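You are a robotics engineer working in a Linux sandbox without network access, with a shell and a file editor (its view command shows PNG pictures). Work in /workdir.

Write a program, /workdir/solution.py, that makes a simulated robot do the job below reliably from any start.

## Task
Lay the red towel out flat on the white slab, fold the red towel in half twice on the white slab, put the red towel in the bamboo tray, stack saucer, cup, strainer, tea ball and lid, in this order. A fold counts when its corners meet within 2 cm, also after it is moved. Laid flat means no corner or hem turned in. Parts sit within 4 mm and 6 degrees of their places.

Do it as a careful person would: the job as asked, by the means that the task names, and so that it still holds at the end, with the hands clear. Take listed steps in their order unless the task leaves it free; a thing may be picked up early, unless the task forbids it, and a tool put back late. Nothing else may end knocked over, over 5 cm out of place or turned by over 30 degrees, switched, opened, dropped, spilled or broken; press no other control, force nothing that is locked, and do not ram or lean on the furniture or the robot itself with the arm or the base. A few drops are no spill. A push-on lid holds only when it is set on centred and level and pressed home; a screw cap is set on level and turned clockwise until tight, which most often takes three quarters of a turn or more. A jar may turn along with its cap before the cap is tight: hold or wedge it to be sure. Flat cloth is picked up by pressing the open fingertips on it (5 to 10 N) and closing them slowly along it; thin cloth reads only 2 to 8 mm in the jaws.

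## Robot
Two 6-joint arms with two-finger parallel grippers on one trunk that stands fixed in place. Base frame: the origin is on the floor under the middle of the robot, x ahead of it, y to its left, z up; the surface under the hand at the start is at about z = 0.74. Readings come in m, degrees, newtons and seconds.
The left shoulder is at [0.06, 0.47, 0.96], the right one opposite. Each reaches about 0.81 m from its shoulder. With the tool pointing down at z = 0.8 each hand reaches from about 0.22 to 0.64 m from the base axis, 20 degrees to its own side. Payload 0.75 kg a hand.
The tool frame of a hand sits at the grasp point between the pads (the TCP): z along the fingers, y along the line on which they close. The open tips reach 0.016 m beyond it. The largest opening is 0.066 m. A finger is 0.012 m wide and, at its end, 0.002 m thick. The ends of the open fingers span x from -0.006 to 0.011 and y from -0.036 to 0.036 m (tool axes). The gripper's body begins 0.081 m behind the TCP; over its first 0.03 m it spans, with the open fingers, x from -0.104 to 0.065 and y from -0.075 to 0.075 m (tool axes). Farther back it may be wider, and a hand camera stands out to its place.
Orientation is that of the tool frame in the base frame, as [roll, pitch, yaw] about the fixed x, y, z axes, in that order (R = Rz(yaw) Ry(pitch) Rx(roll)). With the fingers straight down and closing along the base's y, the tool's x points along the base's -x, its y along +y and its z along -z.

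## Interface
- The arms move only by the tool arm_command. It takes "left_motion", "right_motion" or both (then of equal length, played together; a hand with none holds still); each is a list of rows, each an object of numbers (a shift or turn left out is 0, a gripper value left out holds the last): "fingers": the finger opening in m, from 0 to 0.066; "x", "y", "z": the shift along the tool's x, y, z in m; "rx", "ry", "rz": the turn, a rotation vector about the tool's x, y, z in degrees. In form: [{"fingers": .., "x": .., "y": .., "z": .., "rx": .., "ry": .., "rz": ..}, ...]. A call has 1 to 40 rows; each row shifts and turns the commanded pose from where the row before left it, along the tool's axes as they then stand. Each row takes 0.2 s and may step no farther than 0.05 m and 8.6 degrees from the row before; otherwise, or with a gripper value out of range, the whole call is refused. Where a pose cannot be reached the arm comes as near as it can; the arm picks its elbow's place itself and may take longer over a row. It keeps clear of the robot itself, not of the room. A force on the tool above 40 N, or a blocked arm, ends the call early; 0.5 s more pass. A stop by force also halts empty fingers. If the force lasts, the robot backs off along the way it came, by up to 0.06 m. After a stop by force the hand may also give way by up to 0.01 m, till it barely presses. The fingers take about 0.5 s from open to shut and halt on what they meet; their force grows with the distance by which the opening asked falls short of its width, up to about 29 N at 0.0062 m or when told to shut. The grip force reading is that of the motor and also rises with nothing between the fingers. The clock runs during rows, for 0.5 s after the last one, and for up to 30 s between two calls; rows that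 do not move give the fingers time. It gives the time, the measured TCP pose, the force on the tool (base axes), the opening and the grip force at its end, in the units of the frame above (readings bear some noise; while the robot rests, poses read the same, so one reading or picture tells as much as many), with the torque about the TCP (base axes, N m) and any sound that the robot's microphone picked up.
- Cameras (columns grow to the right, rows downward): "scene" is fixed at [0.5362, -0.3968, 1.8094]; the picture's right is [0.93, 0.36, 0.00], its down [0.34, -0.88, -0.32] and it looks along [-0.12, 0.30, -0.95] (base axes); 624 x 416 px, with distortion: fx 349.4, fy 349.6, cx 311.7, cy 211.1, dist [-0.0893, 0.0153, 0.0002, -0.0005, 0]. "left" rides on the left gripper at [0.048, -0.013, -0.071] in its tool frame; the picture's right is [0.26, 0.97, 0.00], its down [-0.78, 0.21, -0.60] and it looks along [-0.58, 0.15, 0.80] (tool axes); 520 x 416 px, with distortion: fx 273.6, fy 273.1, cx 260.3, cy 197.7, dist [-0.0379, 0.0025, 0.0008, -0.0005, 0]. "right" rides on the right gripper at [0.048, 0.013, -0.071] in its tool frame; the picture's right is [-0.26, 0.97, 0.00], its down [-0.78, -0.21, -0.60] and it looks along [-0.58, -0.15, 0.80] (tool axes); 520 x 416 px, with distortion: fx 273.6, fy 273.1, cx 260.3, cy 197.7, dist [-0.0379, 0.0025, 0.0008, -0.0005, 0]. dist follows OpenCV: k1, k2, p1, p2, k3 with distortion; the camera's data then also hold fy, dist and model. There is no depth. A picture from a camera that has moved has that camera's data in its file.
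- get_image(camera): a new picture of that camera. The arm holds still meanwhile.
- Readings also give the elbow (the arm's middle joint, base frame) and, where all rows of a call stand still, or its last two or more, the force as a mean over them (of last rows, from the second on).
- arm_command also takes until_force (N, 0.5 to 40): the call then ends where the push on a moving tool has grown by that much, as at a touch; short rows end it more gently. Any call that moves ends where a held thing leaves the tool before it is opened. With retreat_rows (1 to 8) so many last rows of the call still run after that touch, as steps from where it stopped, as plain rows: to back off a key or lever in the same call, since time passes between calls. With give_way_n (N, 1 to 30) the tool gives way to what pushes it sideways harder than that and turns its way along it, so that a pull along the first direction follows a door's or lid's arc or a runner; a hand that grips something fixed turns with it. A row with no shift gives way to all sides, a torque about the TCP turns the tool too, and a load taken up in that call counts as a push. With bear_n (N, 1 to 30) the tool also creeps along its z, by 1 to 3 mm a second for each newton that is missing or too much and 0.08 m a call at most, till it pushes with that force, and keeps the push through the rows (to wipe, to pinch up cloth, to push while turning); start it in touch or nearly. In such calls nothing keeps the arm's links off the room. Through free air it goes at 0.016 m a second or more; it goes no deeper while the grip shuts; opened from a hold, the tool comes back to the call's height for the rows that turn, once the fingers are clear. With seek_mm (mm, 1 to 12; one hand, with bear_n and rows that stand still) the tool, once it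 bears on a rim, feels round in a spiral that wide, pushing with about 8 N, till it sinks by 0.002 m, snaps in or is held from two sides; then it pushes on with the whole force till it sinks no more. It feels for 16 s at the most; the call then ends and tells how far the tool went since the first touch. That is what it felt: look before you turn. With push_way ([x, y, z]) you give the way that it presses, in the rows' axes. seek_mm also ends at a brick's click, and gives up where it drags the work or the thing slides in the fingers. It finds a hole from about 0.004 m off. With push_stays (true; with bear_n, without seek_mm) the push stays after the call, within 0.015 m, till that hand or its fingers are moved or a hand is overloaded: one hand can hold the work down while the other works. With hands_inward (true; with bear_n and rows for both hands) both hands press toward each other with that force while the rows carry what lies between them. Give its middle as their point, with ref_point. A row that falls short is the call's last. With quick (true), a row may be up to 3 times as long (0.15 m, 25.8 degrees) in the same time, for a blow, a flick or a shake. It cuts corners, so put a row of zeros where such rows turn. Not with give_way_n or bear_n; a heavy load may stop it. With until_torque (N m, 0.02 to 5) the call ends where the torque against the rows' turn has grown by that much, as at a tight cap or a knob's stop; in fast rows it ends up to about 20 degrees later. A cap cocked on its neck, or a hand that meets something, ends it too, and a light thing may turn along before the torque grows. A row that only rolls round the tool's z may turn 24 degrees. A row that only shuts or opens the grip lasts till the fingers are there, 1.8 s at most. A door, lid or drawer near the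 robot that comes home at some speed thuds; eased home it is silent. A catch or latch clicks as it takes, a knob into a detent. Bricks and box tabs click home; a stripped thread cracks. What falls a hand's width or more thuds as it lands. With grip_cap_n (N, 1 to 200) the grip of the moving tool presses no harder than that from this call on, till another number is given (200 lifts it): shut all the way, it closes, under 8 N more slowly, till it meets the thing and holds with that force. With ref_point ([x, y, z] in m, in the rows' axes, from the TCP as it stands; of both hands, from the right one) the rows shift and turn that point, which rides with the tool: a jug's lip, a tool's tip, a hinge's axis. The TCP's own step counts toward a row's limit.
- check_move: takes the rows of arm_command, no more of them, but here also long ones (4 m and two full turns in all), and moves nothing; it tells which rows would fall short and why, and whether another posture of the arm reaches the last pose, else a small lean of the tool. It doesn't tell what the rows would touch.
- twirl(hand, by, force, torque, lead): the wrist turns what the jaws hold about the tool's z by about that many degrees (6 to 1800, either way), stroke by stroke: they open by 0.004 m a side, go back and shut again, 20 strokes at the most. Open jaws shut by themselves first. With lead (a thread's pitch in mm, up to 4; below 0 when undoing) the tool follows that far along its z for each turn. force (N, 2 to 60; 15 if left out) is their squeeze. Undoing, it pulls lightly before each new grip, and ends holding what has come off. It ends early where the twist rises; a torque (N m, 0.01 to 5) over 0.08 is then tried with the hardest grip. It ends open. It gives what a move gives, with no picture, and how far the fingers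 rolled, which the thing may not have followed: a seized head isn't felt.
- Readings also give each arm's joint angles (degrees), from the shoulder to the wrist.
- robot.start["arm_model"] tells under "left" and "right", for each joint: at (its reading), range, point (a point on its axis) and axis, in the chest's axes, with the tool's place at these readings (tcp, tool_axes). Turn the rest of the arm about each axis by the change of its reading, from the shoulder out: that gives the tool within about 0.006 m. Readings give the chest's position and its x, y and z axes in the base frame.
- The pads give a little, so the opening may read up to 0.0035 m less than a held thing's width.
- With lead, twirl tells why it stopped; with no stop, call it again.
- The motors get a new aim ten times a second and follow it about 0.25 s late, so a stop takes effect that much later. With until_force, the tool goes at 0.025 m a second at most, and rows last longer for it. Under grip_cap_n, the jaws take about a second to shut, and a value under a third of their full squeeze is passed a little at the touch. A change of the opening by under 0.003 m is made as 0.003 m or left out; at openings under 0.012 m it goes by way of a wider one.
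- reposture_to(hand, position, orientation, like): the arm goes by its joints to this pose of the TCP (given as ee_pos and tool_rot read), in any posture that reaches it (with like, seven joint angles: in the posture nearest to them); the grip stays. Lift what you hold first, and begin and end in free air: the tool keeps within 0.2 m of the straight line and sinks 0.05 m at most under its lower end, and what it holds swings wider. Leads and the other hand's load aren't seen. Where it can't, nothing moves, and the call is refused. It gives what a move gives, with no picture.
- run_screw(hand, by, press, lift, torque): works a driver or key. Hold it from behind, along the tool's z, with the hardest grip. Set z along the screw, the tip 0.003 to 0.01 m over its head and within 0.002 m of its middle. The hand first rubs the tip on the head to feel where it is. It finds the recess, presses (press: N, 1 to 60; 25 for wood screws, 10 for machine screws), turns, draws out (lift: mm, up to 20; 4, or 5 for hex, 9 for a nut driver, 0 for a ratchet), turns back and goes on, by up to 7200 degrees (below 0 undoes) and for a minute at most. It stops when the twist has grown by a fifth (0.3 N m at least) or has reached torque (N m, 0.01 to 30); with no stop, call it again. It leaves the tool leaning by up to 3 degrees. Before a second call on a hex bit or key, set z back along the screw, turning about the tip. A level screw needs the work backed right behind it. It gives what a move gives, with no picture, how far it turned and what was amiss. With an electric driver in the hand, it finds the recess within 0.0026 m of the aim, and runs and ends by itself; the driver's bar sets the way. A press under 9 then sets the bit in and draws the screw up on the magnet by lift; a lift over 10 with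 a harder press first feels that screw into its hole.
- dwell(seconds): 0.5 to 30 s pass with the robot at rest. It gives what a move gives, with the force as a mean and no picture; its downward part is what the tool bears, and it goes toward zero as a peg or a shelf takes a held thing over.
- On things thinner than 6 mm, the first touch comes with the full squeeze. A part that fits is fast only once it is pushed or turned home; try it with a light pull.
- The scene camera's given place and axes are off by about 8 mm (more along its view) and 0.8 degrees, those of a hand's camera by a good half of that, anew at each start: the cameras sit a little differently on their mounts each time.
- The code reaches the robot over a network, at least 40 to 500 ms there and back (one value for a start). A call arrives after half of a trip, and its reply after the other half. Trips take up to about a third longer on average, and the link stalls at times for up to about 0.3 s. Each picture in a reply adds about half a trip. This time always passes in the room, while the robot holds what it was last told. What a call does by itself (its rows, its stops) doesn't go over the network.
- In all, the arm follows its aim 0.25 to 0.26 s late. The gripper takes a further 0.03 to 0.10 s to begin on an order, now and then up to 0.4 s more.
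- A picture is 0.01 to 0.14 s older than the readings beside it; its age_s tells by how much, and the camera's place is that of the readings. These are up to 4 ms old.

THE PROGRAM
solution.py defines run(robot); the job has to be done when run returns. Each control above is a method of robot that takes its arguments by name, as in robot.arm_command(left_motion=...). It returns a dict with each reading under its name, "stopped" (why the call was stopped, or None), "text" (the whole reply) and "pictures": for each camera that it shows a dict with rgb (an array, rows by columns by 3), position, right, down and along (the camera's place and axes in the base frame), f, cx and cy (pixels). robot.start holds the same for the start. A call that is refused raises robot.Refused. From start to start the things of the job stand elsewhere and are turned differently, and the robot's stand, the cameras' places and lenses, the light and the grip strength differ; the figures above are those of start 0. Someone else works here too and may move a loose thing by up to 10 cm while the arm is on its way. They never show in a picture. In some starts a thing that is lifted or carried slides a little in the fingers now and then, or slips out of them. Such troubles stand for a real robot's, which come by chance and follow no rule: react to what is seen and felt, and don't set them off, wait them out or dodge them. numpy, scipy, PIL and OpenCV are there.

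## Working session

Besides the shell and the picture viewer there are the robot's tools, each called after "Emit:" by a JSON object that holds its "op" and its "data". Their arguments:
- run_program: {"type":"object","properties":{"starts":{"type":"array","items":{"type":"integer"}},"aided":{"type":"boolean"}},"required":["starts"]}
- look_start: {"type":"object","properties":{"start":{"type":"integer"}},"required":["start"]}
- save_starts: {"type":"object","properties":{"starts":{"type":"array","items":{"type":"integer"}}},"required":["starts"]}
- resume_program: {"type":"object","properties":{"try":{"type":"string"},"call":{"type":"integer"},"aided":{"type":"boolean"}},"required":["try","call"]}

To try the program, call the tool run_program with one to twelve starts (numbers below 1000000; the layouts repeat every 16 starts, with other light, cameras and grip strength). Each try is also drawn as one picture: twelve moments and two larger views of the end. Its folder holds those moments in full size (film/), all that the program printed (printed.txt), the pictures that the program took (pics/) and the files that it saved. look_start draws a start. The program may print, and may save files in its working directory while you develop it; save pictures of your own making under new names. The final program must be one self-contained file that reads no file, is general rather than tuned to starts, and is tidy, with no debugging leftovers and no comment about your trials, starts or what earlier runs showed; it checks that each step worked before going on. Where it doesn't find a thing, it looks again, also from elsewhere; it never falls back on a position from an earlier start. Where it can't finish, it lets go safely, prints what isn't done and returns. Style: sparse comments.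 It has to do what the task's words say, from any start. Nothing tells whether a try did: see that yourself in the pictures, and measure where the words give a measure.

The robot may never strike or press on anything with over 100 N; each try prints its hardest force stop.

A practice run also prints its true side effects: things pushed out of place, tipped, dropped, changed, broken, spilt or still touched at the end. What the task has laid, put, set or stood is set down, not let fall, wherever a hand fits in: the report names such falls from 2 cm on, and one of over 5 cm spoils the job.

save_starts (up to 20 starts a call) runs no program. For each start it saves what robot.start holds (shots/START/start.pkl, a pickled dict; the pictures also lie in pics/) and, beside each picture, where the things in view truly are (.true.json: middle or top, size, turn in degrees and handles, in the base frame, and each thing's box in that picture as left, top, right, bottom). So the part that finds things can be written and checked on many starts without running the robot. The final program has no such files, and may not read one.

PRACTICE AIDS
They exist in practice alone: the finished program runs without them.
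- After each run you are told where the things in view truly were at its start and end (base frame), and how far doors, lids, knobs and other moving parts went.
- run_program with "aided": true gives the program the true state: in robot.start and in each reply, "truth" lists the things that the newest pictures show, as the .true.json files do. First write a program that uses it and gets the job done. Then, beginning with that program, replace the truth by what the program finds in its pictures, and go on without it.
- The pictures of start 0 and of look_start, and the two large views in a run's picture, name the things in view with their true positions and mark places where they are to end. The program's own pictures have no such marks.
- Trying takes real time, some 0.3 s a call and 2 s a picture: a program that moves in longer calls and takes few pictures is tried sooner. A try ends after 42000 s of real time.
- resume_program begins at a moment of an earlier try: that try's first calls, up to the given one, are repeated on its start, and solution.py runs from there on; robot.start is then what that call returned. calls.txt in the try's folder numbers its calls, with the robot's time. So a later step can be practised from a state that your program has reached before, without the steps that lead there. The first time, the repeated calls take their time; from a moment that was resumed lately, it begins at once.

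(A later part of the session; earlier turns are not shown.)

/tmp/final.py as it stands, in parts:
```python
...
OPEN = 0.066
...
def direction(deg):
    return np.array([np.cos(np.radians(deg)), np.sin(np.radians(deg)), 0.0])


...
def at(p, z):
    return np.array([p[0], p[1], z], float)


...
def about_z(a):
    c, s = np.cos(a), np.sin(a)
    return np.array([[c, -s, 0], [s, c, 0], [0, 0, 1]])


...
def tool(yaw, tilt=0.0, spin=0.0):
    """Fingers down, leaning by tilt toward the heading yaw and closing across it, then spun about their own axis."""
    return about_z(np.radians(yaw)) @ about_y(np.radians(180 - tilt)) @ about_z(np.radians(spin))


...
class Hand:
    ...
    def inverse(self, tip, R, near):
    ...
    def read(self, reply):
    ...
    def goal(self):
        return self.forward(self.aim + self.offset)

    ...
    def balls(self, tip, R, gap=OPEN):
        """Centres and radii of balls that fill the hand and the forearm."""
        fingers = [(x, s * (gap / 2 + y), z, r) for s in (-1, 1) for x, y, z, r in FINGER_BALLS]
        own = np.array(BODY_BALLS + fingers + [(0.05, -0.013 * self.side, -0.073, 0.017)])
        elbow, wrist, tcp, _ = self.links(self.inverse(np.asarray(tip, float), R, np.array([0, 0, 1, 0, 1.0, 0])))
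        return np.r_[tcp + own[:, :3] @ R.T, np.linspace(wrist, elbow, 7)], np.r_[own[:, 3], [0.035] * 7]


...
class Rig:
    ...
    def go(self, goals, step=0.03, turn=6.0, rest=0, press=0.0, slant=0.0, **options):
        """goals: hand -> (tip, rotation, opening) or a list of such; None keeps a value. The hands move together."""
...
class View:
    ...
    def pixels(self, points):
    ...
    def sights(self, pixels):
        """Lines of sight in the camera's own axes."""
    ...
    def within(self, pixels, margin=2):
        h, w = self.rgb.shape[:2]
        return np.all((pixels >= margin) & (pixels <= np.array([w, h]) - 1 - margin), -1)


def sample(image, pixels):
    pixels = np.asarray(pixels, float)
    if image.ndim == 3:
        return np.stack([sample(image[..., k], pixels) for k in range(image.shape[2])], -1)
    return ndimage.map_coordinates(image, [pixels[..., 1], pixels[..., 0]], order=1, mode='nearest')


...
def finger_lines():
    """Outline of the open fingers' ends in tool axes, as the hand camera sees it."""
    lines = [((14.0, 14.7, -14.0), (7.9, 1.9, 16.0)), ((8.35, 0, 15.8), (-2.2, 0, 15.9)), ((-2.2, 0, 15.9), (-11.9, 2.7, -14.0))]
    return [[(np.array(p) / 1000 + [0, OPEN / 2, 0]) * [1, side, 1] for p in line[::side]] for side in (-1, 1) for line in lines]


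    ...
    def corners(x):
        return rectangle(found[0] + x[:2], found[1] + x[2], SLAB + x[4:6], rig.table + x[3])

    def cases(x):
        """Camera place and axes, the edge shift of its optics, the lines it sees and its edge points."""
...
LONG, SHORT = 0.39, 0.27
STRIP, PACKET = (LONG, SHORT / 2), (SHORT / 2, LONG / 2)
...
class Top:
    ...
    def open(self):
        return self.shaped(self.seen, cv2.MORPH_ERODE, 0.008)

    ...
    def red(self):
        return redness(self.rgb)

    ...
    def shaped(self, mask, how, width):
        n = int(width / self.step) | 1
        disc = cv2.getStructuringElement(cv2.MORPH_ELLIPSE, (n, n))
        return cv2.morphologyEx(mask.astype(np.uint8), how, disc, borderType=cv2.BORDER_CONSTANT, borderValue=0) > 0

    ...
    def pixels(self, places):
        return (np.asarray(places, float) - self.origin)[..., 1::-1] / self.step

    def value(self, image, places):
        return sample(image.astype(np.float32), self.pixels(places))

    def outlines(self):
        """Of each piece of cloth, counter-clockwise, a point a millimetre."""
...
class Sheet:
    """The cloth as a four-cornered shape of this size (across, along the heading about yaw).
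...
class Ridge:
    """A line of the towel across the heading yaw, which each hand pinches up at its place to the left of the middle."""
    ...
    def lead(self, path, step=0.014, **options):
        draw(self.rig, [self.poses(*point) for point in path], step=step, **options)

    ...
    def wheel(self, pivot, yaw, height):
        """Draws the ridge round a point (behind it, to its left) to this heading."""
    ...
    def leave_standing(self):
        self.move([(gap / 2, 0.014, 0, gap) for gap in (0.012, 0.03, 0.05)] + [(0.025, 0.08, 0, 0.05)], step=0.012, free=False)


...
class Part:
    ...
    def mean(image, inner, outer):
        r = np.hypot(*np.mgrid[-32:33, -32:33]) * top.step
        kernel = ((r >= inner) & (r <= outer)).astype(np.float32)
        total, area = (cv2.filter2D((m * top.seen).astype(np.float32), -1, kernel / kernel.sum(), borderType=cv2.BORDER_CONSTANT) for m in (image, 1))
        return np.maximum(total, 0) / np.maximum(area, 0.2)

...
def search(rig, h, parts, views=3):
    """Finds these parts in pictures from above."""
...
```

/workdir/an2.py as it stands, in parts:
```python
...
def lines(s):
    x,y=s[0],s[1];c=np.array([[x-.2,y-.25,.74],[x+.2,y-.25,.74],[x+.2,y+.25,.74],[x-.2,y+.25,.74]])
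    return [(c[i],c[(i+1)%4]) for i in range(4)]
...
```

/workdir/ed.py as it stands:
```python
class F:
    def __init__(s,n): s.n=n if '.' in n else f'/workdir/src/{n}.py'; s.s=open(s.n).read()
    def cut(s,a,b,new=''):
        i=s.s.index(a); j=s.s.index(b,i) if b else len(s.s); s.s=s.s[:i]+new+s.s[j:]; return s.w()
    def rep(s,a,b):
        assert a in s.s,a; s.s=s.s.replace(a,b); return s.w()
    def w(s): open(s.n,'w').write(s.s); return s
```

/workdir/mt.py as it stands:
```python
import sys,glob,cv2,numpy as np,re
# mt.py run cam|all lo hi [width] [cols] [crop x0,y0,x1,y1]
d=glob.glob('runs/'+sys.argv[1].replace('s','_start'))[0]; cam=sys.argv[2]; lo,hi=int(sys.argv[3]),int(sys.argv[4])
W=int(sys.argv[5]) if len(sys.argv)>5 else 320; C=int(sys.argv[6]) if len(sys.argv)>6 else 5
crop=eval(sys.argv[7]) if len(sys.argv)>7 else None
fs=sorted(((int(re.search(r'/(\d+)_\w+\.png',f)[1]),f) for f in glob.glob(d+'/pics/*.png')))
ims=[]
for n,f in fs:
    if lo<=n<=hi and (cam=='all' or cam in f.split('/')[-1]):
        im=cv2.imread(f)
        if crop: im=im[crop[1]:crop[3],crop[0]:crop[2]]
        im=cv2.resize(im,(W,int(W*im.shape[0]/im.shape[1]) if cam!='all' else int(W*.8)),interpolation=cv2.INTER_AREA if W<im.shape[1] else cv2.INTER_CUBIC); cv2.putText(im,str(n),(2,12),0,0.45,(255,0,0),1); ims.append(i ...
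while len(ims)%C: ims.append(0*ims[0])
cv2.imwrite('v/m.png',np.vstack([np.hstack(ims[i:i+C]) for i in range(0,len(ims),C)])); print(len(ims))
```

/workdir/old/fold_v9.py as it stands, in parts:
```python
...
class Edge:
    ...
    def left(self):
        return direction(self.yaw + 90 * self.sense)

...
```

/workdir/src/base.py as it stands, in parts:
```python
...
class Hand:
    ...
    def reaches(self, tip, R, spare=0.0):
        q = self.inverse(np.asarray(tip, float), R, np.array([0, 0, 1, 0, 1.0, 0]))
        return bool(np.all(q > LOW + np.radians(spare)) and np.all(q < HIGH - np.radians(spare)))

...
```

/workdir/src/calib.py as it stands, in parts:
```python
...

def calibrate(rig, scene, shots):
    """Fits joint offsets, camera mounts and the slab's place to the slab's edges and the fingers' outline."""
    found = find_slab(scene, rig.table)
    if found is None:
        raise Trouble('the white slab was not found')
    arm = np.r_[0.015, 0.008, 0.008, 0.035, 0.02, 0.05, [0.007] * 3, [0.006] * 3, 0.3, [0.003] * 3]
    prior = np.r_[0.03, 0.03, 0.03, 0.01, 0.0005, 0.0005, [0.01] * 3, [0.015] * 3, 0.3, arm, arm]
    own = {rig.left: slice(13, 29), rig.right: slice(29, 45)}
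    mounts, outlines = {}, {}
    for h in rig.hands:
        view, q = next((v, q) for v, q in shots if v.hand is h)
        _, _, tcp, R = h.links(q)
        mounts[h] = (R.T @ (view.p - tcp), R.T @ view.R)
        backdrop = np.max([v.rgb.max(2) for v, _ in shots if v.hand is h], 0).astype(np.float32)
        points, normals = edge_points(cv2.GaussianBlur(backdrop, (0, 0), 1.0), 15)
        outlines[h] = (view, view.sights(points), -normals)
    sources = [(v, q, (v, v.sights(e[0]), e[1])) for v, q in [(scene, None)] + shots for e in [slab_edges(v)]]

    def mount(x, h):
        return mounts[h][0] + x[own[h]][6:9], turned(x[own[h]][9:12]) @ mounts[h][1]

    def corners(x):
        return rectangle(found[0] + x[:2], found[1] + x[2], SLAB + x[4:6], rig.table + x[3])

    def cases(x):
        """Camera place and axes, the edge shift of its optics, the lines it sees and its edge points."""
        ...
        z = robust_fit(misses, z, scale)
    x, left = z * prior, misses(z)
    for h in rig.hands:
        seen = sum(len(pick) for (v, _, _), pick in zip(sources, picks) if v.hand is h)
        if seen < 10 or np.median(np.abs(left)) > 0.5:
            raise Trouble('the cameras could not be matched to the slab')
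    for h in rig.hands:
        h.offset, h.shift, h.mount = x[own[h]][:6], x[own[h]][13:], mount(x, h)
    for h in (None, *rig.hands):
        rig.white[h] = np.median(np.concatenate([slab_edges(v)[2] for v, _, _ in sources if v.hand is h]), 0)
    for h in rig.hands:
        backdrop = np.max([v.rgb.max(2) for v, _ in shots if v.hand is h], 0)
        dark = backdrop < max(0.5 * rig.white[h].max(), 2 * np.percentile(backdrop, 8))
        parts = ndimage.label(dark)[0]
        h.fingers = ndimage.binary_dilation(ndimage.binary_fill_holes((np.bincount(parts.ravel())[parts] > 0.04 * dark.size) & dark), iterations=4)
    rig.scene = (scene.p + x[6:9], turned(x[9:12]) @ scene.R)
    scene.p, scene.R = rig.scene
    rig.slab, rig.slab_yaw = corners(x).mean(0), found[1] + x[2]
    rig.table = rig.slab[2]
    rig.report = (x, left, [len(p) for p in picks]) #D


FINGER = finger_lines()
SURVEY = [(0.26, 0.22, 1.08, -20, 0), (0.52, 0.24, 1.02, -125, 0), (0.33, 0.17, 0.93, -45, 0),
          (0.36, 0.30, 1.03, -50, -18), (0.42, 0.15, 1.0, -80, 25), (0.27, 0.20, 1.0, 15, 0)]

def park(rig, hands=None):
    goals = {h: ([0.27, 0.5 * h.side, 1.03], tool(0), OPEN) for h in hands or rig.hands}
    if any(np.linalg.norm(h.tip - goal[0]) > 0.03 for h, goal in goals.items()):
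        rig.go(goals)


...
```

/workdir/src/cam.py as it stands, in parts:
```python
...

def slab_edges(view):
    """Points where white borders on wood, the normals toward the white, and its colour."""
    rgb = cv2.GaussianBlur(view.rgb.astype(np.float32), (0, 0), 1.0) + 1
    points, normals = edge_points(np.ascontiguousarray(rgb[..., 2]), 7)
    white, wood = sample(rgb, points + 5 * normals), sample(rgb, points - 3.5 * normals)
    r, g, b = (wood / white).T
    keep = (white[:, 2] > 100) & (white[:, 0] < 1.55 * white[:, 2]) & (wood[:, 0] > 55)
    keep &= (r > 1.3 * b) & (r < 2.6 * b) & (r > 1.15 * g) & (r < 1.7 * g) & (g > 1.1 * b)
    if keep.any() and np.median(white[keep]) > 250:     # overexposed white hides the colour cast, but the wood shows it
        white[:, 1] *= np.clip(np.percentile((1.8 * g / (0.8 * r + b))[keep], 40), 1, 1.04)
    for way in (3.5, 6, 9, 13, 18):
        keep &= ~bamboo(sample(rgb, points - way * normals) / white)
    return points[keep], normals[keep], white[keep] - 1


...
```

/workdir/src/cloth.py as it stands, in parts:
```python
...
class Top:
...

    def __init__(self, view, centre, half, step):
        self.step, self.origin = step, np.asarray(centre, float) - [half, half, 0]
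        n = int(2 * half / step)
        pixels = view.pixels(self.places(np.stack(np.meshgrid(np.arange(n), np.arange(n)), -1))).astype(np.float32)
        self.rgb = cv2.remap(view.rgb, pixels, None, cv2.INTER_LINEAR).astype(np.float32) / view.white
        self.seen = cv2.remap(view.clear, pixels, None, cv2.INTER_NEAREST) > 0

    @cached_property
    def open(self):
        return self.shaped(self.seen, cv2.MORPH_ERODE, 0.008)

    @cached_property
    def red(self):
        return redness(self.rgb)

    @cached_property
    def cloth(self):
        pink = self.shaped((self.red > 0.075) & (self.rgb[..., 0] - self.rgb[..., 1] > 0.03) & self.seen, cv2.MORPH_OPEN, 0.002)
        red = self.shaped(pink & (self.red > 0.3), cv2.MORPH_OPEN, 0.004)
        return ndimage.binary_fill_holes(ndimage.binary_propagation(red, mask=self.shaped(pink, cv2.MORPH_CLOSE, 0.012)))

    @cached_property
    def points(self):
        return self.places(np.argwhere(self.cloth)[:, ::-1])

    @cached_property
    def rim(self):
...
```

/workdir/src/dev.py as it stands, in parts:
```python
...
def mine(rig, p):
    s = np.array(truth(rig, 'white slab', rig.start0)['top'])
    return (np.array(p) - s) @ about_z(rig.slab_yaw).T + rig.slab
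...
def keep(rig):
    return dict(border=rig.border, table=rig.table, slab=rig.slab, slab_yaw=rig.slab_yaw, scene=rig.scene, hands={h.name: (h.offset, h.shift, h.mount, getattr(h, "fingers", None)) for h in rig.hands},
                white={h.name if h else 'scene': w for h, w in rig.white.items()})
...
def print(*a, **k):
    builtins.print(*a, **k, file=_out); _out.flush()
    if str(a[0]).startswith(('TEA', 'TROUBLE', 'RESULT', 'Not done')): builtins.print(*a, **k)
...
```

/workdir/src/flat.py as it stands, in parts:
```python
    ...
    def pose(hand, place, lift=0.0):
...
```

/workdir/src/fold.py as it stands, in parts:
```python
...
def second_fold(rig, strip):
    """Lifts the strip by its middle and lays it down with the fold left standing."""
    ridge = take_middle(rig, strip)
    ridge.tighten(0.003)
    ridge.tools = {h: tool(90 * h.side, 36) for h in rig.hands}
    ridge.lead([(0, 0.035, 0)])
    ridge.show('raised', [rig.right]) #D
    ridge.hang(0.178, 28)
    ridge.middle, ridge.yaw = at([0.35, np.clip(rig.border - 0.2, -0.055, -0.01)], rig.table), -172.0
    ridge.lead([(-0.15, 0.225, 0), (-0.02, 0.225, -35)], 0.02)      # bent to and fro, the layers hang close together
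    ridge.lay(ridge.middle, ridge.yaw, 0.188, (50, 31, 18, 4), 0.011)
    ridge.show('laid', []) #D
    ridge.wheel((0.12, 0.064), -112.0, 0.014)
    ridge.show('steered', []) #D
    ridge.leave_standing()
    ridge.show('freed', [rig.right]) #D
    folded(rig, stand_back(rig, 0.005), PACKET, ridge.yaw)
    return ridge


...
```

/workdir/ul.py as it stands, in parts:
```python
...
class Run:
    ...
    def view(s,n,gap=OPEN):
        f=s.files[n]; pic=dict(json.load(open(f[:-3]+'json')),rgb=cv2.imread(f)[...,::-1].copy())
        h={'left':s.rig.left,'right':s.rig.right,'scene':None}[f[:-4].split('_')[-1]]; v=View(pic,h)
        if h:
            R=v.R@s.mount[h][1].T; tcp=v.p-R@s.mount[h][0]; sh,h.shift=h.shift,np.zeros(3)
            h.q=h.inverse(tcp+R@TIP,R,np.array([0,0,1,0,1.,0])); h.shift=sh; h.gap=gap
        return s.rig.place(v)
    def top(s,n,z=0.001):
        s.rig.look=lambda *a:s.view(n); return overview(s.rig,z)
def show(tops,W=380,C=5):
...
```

View /workdir/v/m.png

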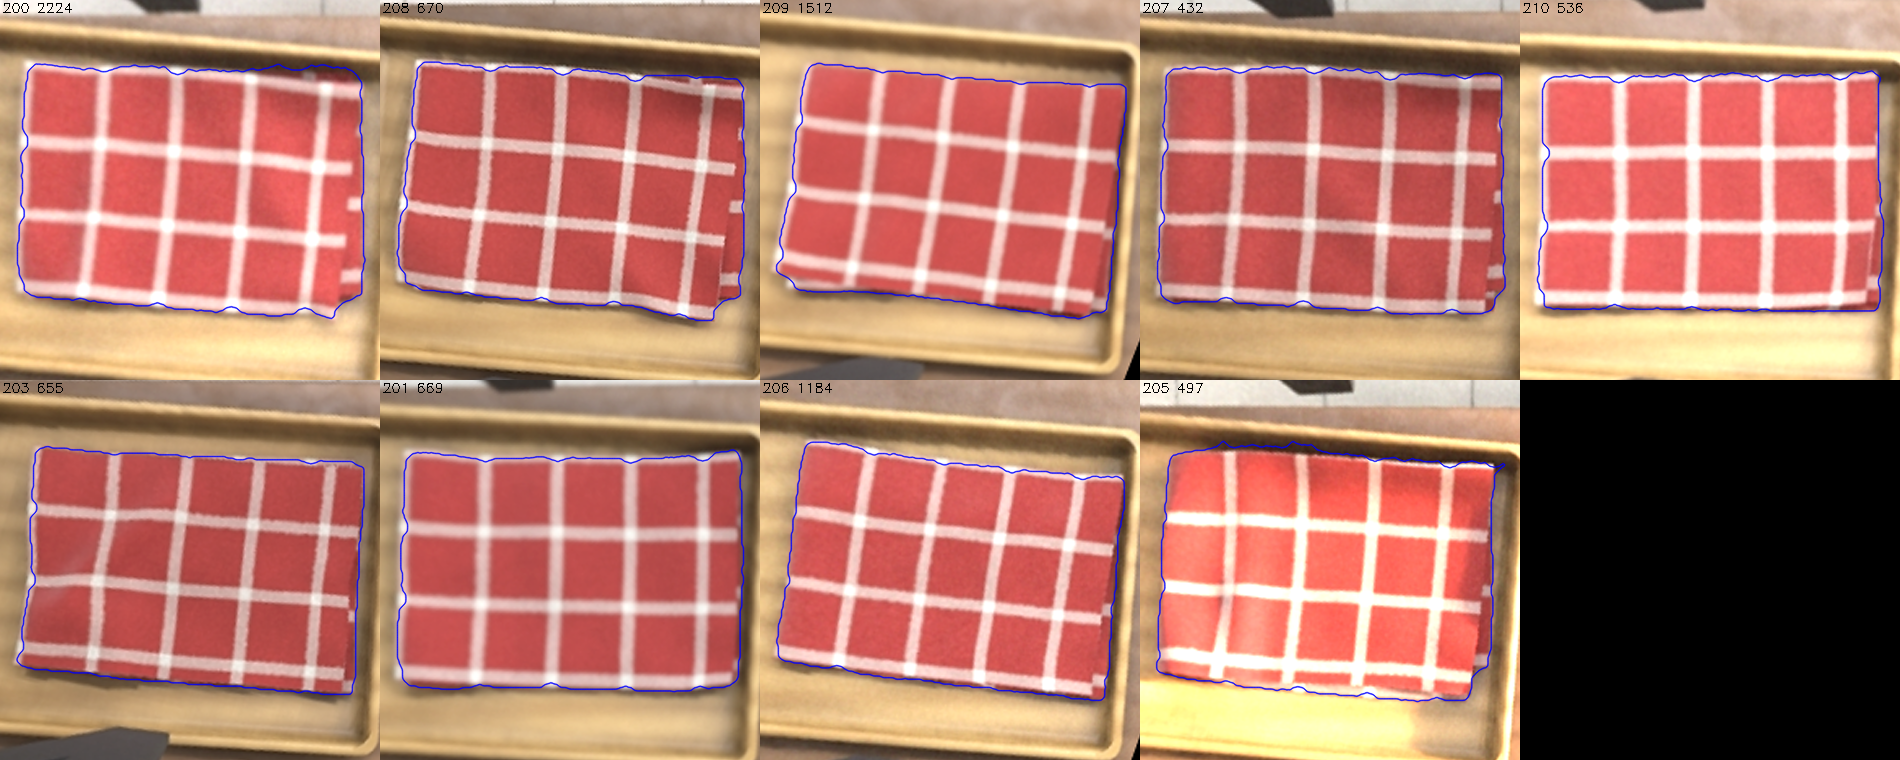

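```bash
cd /workdir; cat > p14.py <<'E'
import glob,re,sys,numpy as np
ALL=[];ST=[]
for d in sorted(glob.glob('runs/1[5678]*_*')):
    try: L=open(d+'/mine.txt').read().split('\n')
    except: continue
    G=[];grip=0
    for i,l in enumerate(L):
        if l.startswith('   drifted'):
            j=next((j for j in range(i,min(i+5,len(L))) if L[j].startswith('pinched')),None)
            m=j and re.search(r'hands (\[.*?\]) (\[.*?\]) (\S+) (\S+)',L[j])
            if not m: continue
            g=(float(m[3])*1e3,float(m[4])*1e3); G.append(g)
            if L[j+1].startswith('   grip'): grip=max(grip,*eval(L[j+1][8:]))
            for x in L[j+1:j+25]:
                if x.startswith('spun') or 'FAILED' in x: break
                if x.startswith('freed'): ALL.append((g,int(re.search(r'all (\d+)',x)[1]),d[5:8])); break
    if len(G)>2 and int(d[5:8])>=172: ST.append((grip,d[5:],' '.join('%.1f/%.1f'%g for g in G)))
for s in sorted(ST): print(*s)
for lo,hi in ((0,2.6),(2.6,2.95),(2.95,3.25),(3.25,3.45),(3.45,3.7),(3.7,4.1),(4.1,9)):
    print('right',lo,hi,sorted(a[1] for a in ALL if lo<a[0][1]<=hi and a[0][0]>2.5))
for lo,hi in ((0,2.1),(2.1,2.5),(2.5,2.95),(2.95,3.45),(3.45,9)):
    print('left',lo,hi,sorted(a[1] for a in ALL if lo<a[0][0]<=hi and a[0][1]>3.0))
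E
python3 p14.py
cat > u4.py <<'E'
from ul import *
for run,n in (('189s205',264),('189s205',1633),('189s202',1533),('189s204',768),('189s200',272)):
    r=Run(run); t=r.top(n,0.005); s=Sheet(t,STRIP,0); m,w=s.lines[1]
    for y in (-0.11,0.02):
        P=m+y*w+np.arange(0.116,0.152,0.002)[:,None]*direction(s.yaw); print(run,n,(t.value(t.red,P)*100).round().astype(int))
    print('   noise',t.red[(t.rgb.min(2)>0.9)&~t.shaped(t.cloth,cv2.MORPH_DILATE,0.04)&t.shaped(t.cloth,cv2.MORPH_DILATE,0.1)].std())
E
python3 u4.py; python3 mt.py 189s209 left 1545 1622 270 7
```

```text
23.1 180_start110 3.0/3.0 3.0/3.4 3.8/4.2
23.3 188_start138 3.9/3.4 3.9/3.3 4.0/3.6
26.4 181_start126 1.8/3.4 1.8/2.6 1.8/2.9 3.9/3.4 2.1/3.1 3.4/3.4 3.6/3.4 3.1/3.9
26.5 175_start93 3.1/3.4 3.1/3.4 3.1/3.4
27.2 174_start96 1.9/2.4 3.2/2.2 3.8/3.6
27.4 174_start99 0.0/2.4 3.4/2.2 4.1/5.8
27.5 188_start135 3.2/2.9 2.9/3.6 3.4/2.3 1.9/3.6 2.9/3.6
28.5 181_start127 1.8/2.7 1.5/3.5 2.0/4.0 1.5/3.5 1.5/2.2 2.7/3.0 3.0/3.2 3.0/3.5
32.1 174_start94 2.9/3.7 3.5/3.3 3.3/3.7
32.3 176_start100 3.6/3.4 3.6/3.4 3.6/3.4
32.8 181_start120 3.2/4.6 3.2/7.0 3.2/5.6
33.1 173_start81 3.1/3.4 2.0/3.0 3.5/6.2
33.1 181_start125 3.2/5.1 3.4/6.1 3.7/6.7 3.8/6.6 3.0/5.1
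33.1 188_start134 2.9/3.2 2.9/2.9 1.8/2.2 2.2/4.0 4.0/4.3
33.2 174_start103 2.5/2.1 3.2/2.9 0.0/2.5 2.9/4.0
33.2 181_start121 0.0/2.2 2.9/4.0 2.9/3.6 3.2/5.8
33.3 181_start108 3.0/3.2 2.8/3.2 3.9/3.5
33.3 181_start116 1.4/3.7 2.0/3.7 1.9/3.4 2.2/3.2 3.9/3.6
33.3 181_start123 3.6/4.4 3.6/7.0 4.1/7.5 3.6/5.4 1.9/2.0 2.9/3.1 3.2/3.4 3.4/3.6
33.4 181_start117 2.6/2.6 3.3/2.2 3.3/3.3 3.3/2.2 4.1/3.3 3.0/3.3 3.3/2.2 4.1/3.3 3.3/3.3 3.3/2.2
33.4 181_start119 2.6/2.2 3.2/2.2 3.4/2.2 3.8/5.4
33.6 188_start130 1.8/2.2 1.8/3.2 1.8/3.4 1.3/3.6 1.8/3.0 2.4/2.5 2.4/3.4 1.8/4.5 1.9/3.2 3.2/3.2
33.7 188_start139 3.1/3.1 2.8/3.1 3.4/3.4 1.7/3.6 2.0/3.4
right 0 2.6 [28, 118, 126, 129]
right 2.6 2.95 [106, 156]
right 2.95 3.25 [48, 49, 98, 116, 134]
right 3.25 3.45 [21, 21, 21, 30, 30, 30, 35, 52]
right 3.45 3.7 [13, 15, 18, 19, 19, 20, 20, 21, 21, 22, 23, 26, 29, 96, 151]
right 3.7 4.1 [15, 16, 17, 20, 20, 20, 21, 24, 24, 29, 30, 33, 81]
right 4.1 9 [13, 14, 14, 15, 16, 16, 16, 16, 17, 17, 17, 20, 20, 21, 22, 22, 22, 25, 27, 36, 36, 41, 46, 62, 62, 71]
left 0 2.1 [228]
left 2.1 2.5 []
left 2.5 2.95 [15, 20, 20, 21, 27, 29, 29, 30, 33, 36, 36, 48, 49, 81, 96, 98, 116, 134]
left 2.95 3.45 [13, 15, 16, 16, 16, 17, 17, 19, 21, 21, 21, 22, 24, 25, 26, 30, 30, 30, 41, 52, 62, 62, 71, 151]
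left 3.45 9 [13, 14, 14, 15, 16, 16, 17, 17, 18, 19, 20, 20, 20, 20, 20, 21, 21, 21, 22, 22, 22, 23, 24, 35, 46]
189s205 264 [49 48 46 39 28 15  7  5  4  3  1 -1 -2 -2 -2 -2 -2 -2]
189s205 264 [49 48 47 42 30 18  9  5  3  2  1 -1 -2 -2 -2 -2 -2 -2]
   noise 0.013087084
189s205 1633 [48 49 48 43 33 18  6  1  1  2  2 -1 -2 -2 -2 -2 -3 -3]
189s205 1633 [52 51 50 46 36 23 13  8  6  5  3  1 -1 -2 -2 -2 -2 -2]
   noise 0.0132636
189s202 1533 [47 46 43 36 25 14  8  7  6  3 -3 -7 -8 -8 -8 -8 -8 -8]
189s202 1533 [48 47 44 37 25 11  4  3  2  0 -4 -6 -7 -8 -8 -8 -8 -8]
   noise 0.01925096
189s204 768 [50 45 37 28 21 21 27 34 39 32 20  6 -1 -1 -1 -1 -1 -1]
189s204 768 [50 45 35 23 17 18 26 35 37 31 16  5  0 -1 -1 -1 -1 -1]
   noise 0.0043097204
189s200 272 [50 46 36 27 23 23 31 38 45 42 29 17  8  3  0 -1 -1 -2]
189s200 272 [52 51 45 34 24 20 21 29 39 41 33 17  6  1 -1 -2 -2 -2]
   noise 0.011820735
35
```

View /workdir/v/m.png

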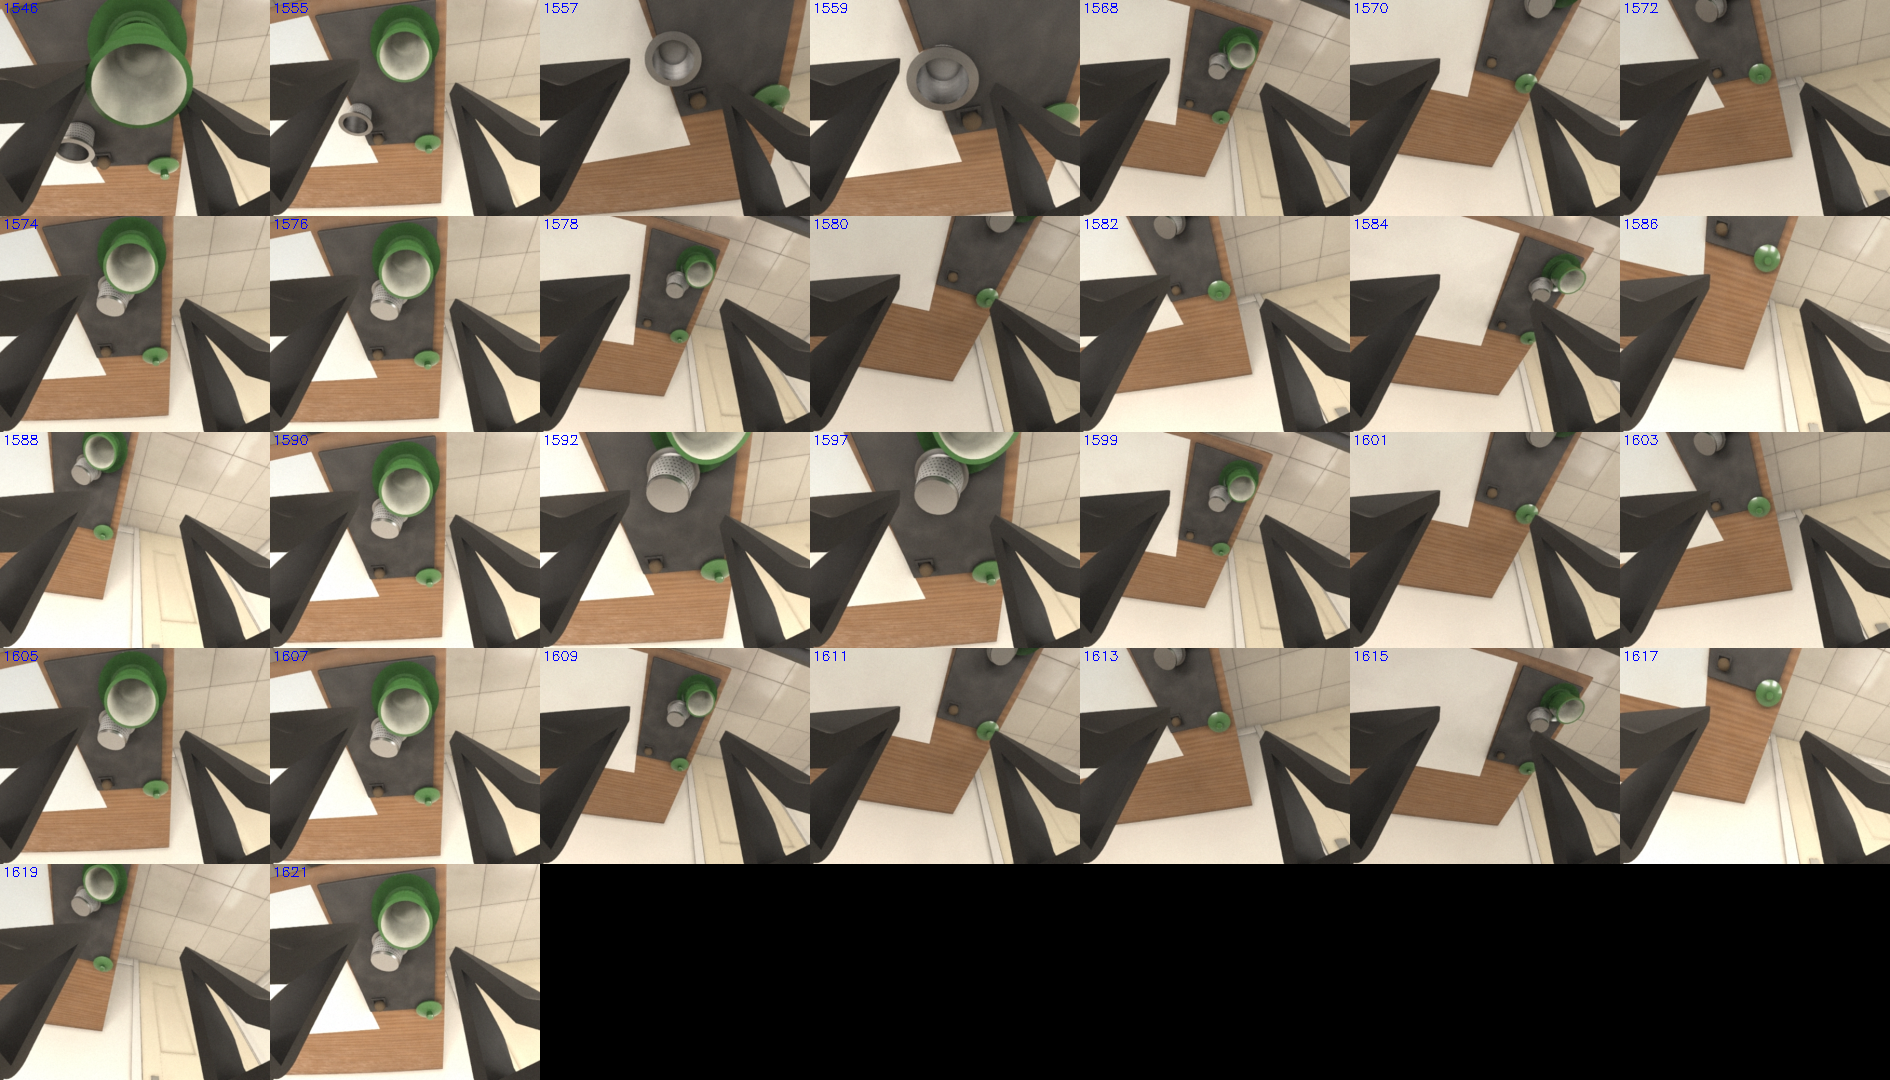

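```bash
cd /workdir; cp -r src old/src_v1; cat > u5.py <<'E'
from ul import *
r=Run('189s200')
for n in sorted(r.files):
    if 555<n<612:
        v=r.view(n)
        print(n, v.hand and (v.hand.name,v.hand.tip,np.degrees(v.hand.q).round()))
# reach of the end of the second fold
start=r.start
def send(self,tracks,**o):
    for h,t in tracks.items(): h.q=h.aim=t[-1][0]; h.gap=0.003
    return True
Rig.send=send
for y in (-0.01,-0.02,-0.03,-0.04,-0.055):
    rig=Rig(types.SimpleNamespace(start=start)); g=Ridge(rig,[0.35,y],-172.,{rig.left: 0.018 - SHORT / 4-0.006, rig.right: SHORT / 4 - 0.021},32); g.tools = {h: tool(90 * h.side, 36) for h in rig.hands}
    try:
        g.lead([(0,0.2,0),(0,0.011,4)]); a=rig.left.balls(*rig.left.pose,0.003); g.wheel((0.12, 0.064), -112.0, 0.014); t=np.degrees(np.arccos(-rig.left.pose[1][2,2])); g.leave_standing(); print(y,g.middle,rig.left.tip,round(t),np.degrees(rig.left.q).round(),'body y',((a[0][:,1]+a[1])[a[0][:,2]-a[1]<0.74+0.08]).max().round(3))
    except Trouble as e: print(y,e)
E
python3 u5.py; sed -n '552,602p' runs/189_start200/calls.txt | tr '\n' ';'; grep -h "not played" runs/18*/mine.txt | cut -c1-200 | head -20
```

```text
557 ('left', array([0.3259, 0.1071, 0.8566]), array([-54.,  25.,  91.,   1.,  67.,   1.]))
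558 ('right', array([ 0.3493, -0.2585,  0.8597]), array([ 36.,  10., 114.,   1.,  57.,  -0.]))
560 None
562 ('left', array([0.5421, 0.1121, 0.8482]), array([-37.,  55.,  39.,   1.,  82.,   2.]))
563 ('right', array([ 0.5937, -0.2575,  0.8535]), array([22., 55., 37.,  1., 91.,  0.]))
594 None
601 None
606 None
608 ('right', array([ 0.3281, -0.5465,  1.0629]), array([-16., -14., 101.,   1.,  96., -16.]))
610 None
-0.01 [ 0.3734 -0.144   0.74  ] [ 0.3126 -0.1464  0.82  ] 36 [-76.  61.  40.  33.  61. -66.] body y 0.145
-0.02 [ 0.3734 -0.154   0.74  ] [ 0.3126 -0.1564  0.82  ] 36 [-77.  65.  31.  32.  65. -64.] body y 0.135
-0.03 [ 0.3734 -0.164   0.74  ] [ 0.3126 -0.1664  0.82  ] 37 [-77.  65.  34.  35.  60. -68.] body y 0.125
-0.04 [ 0.3734 -0.174   0.74  ] [ 0.3126 -0.1764  0.82  ] 40 [-77.  64.  36.  37.  56. -72.] body y 0.115
-0.055 the left hand does not reach [ 0.31 -0.19  0.75]
552 1125.6 s arm_command;553 1126.6 s arm_command;554 1128.0 s arm_command;555 1128.2 s get_image;556 1130.9 s arm_command;557 1132.2 s arm_command;558 1133.8 s arm_command;559 1136.9 s arm_command;560 1138.6 s arm_command;561 1139.6 s arm_command;562 1139.8 s get_image;563 1140.9 s arm_command;564 1142.0 s arm_command;565 1144.0 s arm_command;566 1148.4 s arm_command;567 1148.6 s get_image;568 1150.3 s arm_command;569 1150.5 s get_image;570 1151.9 s arm_command;571 1152.2 s get_image;572 1157.8 s arm_command;573 1158.9 s arm_command;574 1160.0 s arm_command;575 1163.8 s arm_command;576 1165.3 s arm_command;577 1170.6 s arm_command;578 1175.0 s arm_command;579 1175.2 s get_image;580 1181.8 s arm_command;581 1185.7 s arm_command;582 1185.9 s get_image;583 1187.3 s arm_command;584 1187.6 s get_image;585 1189.7 s arm_command;586 1190.8 s arm_command;587 1191.9 s arm_command;588 1193.1 s arm_command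;589 1194.4 s arm_command;590 1198.5 s arm_command;591 1200.1 s arm_command;592 1206.9 s arm_command;593 1208.0 s arm_command;594 1209.2 s arm_command;595 1210.3 s arm_command;596 1211.5 s arm_command;597 1212.6 s arm_command;598 1218.0 s arm_command;599 1225.1 s arm_command;600 1228.1 s arm_command;601 1233.2 s arm_command;602 1237.5 s arm_command;!! call not played 420.2 None ['left hand out of reach, approached as far as the arm can: row 20 (row 20: joint 2 at its end (1 is at the shoulder); short by 0.006 m and 0.0 degrees)']
!! call not played 189.1 stopped in row 3 (left hand): the arm was blocked; the commanded pose is now the measured one []
```

```bash
cd /workdir; cat > u6.py <<'E'
from ul import *
T=[]
for run,items in (('189s204',((109,0),(175,0),(768,1),(775,2))),('189s205',((264,1),(368,1),(1158,1),(1633,1),(478,3),(1484,0))),('189s202',((374,3),(1533,1))),('189s200',((272,1),(2206,3))),('189s211',((2,0),))):
    try: r=Run(run)
    except Trouble: continue
    print(run,[w.round() for w in r.rig.white.values()],r.rig.slab)
    for n,k in items:
        t=r.top(n,0.005 if k else 0.001); s=Sheet(t,*(((LONG,SHORT),0),(STRIP,0),(STRIP,-50),(PACKET,-112))[k]); print(n,round(s.share,2),(s.excess*1000).round().astype(int).tolist()); T.append((t,run+' %d'%n))
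show(T,300,5)
E
python3 u6.py | tail -3; python3 - <<'E'
from ed import F
f=F('cam')
f.rep('''def slab_edges(view):
    """Points where white borders on wood, the normals toward the white, and its colour."""''','''def tinted(white, cast):
    return cast * np.max(white / cast, -1, keepdims=True)


def slab_edges(view, cast=None):
    """Points where white borders on wood, the normals toward the white, and its colour. Overexposed white is given this cast."""''')
f.rep('''    r, g, b = (wood / white).T
''','''    if cast is not None:
        white = np.where(white.max(1, keepdims=True) > 250, tinted(white, cast), white)
    r, g, b = (wood / white).T
''')
f.cut("    if keep.any() and np.median(white[keep]) > 250:","    for way in (3.5")
f=F('calib')
f.rep("    mounts, outlines = {}, {}\n","    mounts, outlines, casts = {}, {}, {None: None}\n")
f.rep('''        outlines[h] = (view, view.sights(points), -normals)
''','''        outlines[h] = (view, view.sights(points), -normals)
        casts[h] = np.mean([v.rgb[backdrop <= np.percentile(backdrop, 15)] for v, _ in shots if v.hand is h], (0, 1)) / BLACK
''')
f.rep("for e in [slab_edges(v)]]","for e in [slab_edges(v, casts[v.hand])]]")
f.cut("    for h in (None, *rig.hands):\n        rig.white","    rig.report",'''    rig.slab, rig.slab_yaw = corners(x).mean(0), found[1] + x[2]
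    rig.table = rig.slab[2]
    for (view, _, _), (p, R, *_) in zip(sources, list(cases(x))):
        view.p, view.R = p, R
    for h in (None, *rig.hands):
        balance(rig, h, [v for v, _, _ in sources if v.hand is h], casts[h])
    rig.scene = (scene.p, scene.R)
''')
f.rep('''def calibrate(rig''','''def balance(rig, h, views, cast):
    """Notes where a camera sees its fingers, and its white: as bright as the slab, with the cast that the wood beyond it shows."""
    white = np.median(np.concatenate([slab_edges(v, cast)[2] for v in views]), 0)
    backdrop = np.max([v.rgb.max(2) for v in views], 0)
    hidden = np.zeros(backdrop.shape, bool)
    if h:
        dark = backdrop < max(0.5 * min(white.max(), 255), 2 * np.percentile(backdrop, 8))
        parts = ndimage.label(dark)[0]
        h.fingers = hidden = ndimage.binary_dilation(ndimage.binary_fill_holes((np.bincount(parts.ravel())[parts] > 0.04 * dark.size) & dark), iterations=4)
    beyond = rig.slab + np.mgrid[0.215:0.275:0.005, -0.4:0.1:0.01, 0:1].reshape(3, -1).T @ about_z(rig.slab_yaw).T
    wood = [sample(v.rgb.astype(np.float32), p[v.within(p) & (sample(np.float32(hidden), p) == 0)]) for v in views for p in [v.pixels(beyond)]]
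    rig.white[h] = np.float32(tinted(white, np.median(np.concatenate(wood), 0) / WOOD))


def calibrate(rig''')
f.rep("FINGER = finger_lines()\n","FINGER = finger_lines()\nWOOD, BLACK = np.array([1.0, 0.788, 0.62]), np.array([1.0, 0.972, 0.965])      # hues of the table and the fingers in white light\n")
f.rep('''    if any(np.linalg.norm(h.tip - goal[0]) > 0.03 for h, goal in goals.items()):
        rig.go(goals)
''','''    if any(np.linalg.norm(h.tip - goal[0]) > 0.03 for h, goal in goals.items()) and not rig.go(goals):
        for h, (tip, R, _) in goals.items():
            rig.go({h: (at(h.tip, max(h.tip[2], rig.table + 0.16)),)})
            rig.send({h: [(q, OPEN) for q in np.linspace(h.q, h.inverse(np.array(tip), R, EASY) - h.offset, 20)[1:]]})
''')
f=F('base')
f.rep("np.array([0, 0, 1, 0, 1.0, 0])","EASY").rep("BAND = ","EASY = np.array([0, 0, 1, 0, 1.0, 0])\nBAND = ")
f=F('cloth')
f.cut("        pink = self.shaped((self.red > 0.075)","    @cached_property\n    def points",'''        pink = self.shaped((self.red > 0.075) & (self.rgb[..., 0] - self.rgb[..., 1] > 0.03) & self.seen, cv2.MORPH_OPEN, 0.002)
        red = self.shaped(pink & (self.red > 0.3), cv2.MORPH_OPEN, 0.004)
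        away = cv2.distanceTransform(np.uint8(~red), cv2.DIST_L2, 5) * self.step
        slab = (away > 0.02) & (away < 0.04) & (self.rgb.min(2) > 0.7) & self.seen
        if slab.any():      # on a glaring slab the narrow hem shows only as a faint tint
            pink |= (away < 0.02) & (self.rgb[..., 0] > 0.975 * np.median(self.rgb[slab, 0])) & (self.red > np.median(self.red[slab]) + 0.03)
        return ndimage.binary_fill_holes(ndimage.binary_propagation(red, mask=self.shaped(pink & (away < 0.02), cv2.MORPH_CLOSE, 0.012)))

''')
F('fold').rep("-0.055, -0.01)","-0.03, -0.01)")
E
python3 u6.py
```

```text
189s200 [array([199., 200., 194.], dtype=float32), array([229., 218., 214.], dtype=float32), array([195., 190., 183.], dtype=float32)] [ 0.5067 -0.073   0.7391]
272 1.06 [[5, 3, 3, 3, 5, 5, 5], [6, 8, 7, 8, 8, 9, 10]]
2206 1.07 [[9, 9, 4, 3, 3, 4, 6], [7, 4, 5, 6, 8, 11, 12]]
189s204 [array([262., 251., 239.], dtype=float32), array([213., 194., 177.], dtype=float32), array([217., 203., 192.], dtype=float32)] [0.453  0.0834 0.7407]
109 0.85 [[-101, -35, -34, -32, -28, -28, -26], [6, 2, -2, -13, -22, -31, -38]]
175 0.89 [[-28, -28, -28, -30, -23, -32, -44], [9, 6, 4, 1, -3, -6, -6]]
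768 1.06 [[8, 5, 5, 3, 5, 3, 6], [6, 8, 8, 8, 9, 8, 8]]
775 1.07 [[7, 8, 3, 5, 6, 5, 8], [9, 12, 12, 12, 12, 11, 11]]
189s205 [array([179., 183., 182.], dtype=float32), array([157., 156., 154.], dtype=float32), array([159., 156., 153.], dtype=float32)] [0.5052 0.0277 0.7414]
264 1.01 [[-4, -1, 2, 0, 3, 2, -9], [7, 7, 8, 10, 8, 6, 8]]
368 1.09 [[6, 9, 7, 10, 11, 11, 6], [8, 10, 10, 12, 11, 8, 8]]
1158 1.01 [[4, 2, 0, 2, 3, 0, -9], [6, 8, 10, 12, 10, 6, 8]]
1633 1.01 [[-1, 3, 4, 4, 3, -5, -6], [6, 8, 8, 10, 10, 8, 8]]
478 1.09 [[1, 8, 8, 11, 11, 11, 10], [8, 9, 8, 8, 8, 4, 5]]
1484 1.04 [[0, 7, 9, 10, 10, 9, 7], [3, 4, 3, 7, 6, 6, 6]]
189s202 [array([245., 222., 201.], dtype=float32), array([203., 185., 172.], dtype=float32), array([210., 186., 167.], dtype=float32)] [ 0.4527 -0.0227  0.7398]
374 1.1 [[5, 5, 6, 5, 3, 0, 12], [9, 8, 13, 8, 14, 13, 14]]
1533 1.08 [[13, 7, 5, 4, 4, 5, 5], [21, 22, 12, 21, 22, 14, 12]]
189s200 [array([199., 205., 205.], dtype=float32), array([229., 221., 222.], dtype=float32), array([195., 192., 187.], dtype=float32)] [ 0.5067 -0.0731  0.7391]
272 1.11 [[9, 10, 11, 11, 11, 7, 8], [10, 12, 10, 12, 12, 15, 16]]
2206 1.1 [[12, 10, 6, 4, 6, 6, 8], [7, 3, 13, 6, 11, 16, 17]]
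189s211 [array([216., 211., 210.], dtype=float32), array([259., 307., 344.], dtype=float32), array([203., 201., 201.], dtype=float32)] [ 0.4494 -0.02    0.7399]
2 0.23 [[-130, -119, -132, -153, -179, -145, -149], [-184, -184, -194, -206, -191, -192, -200]]
```

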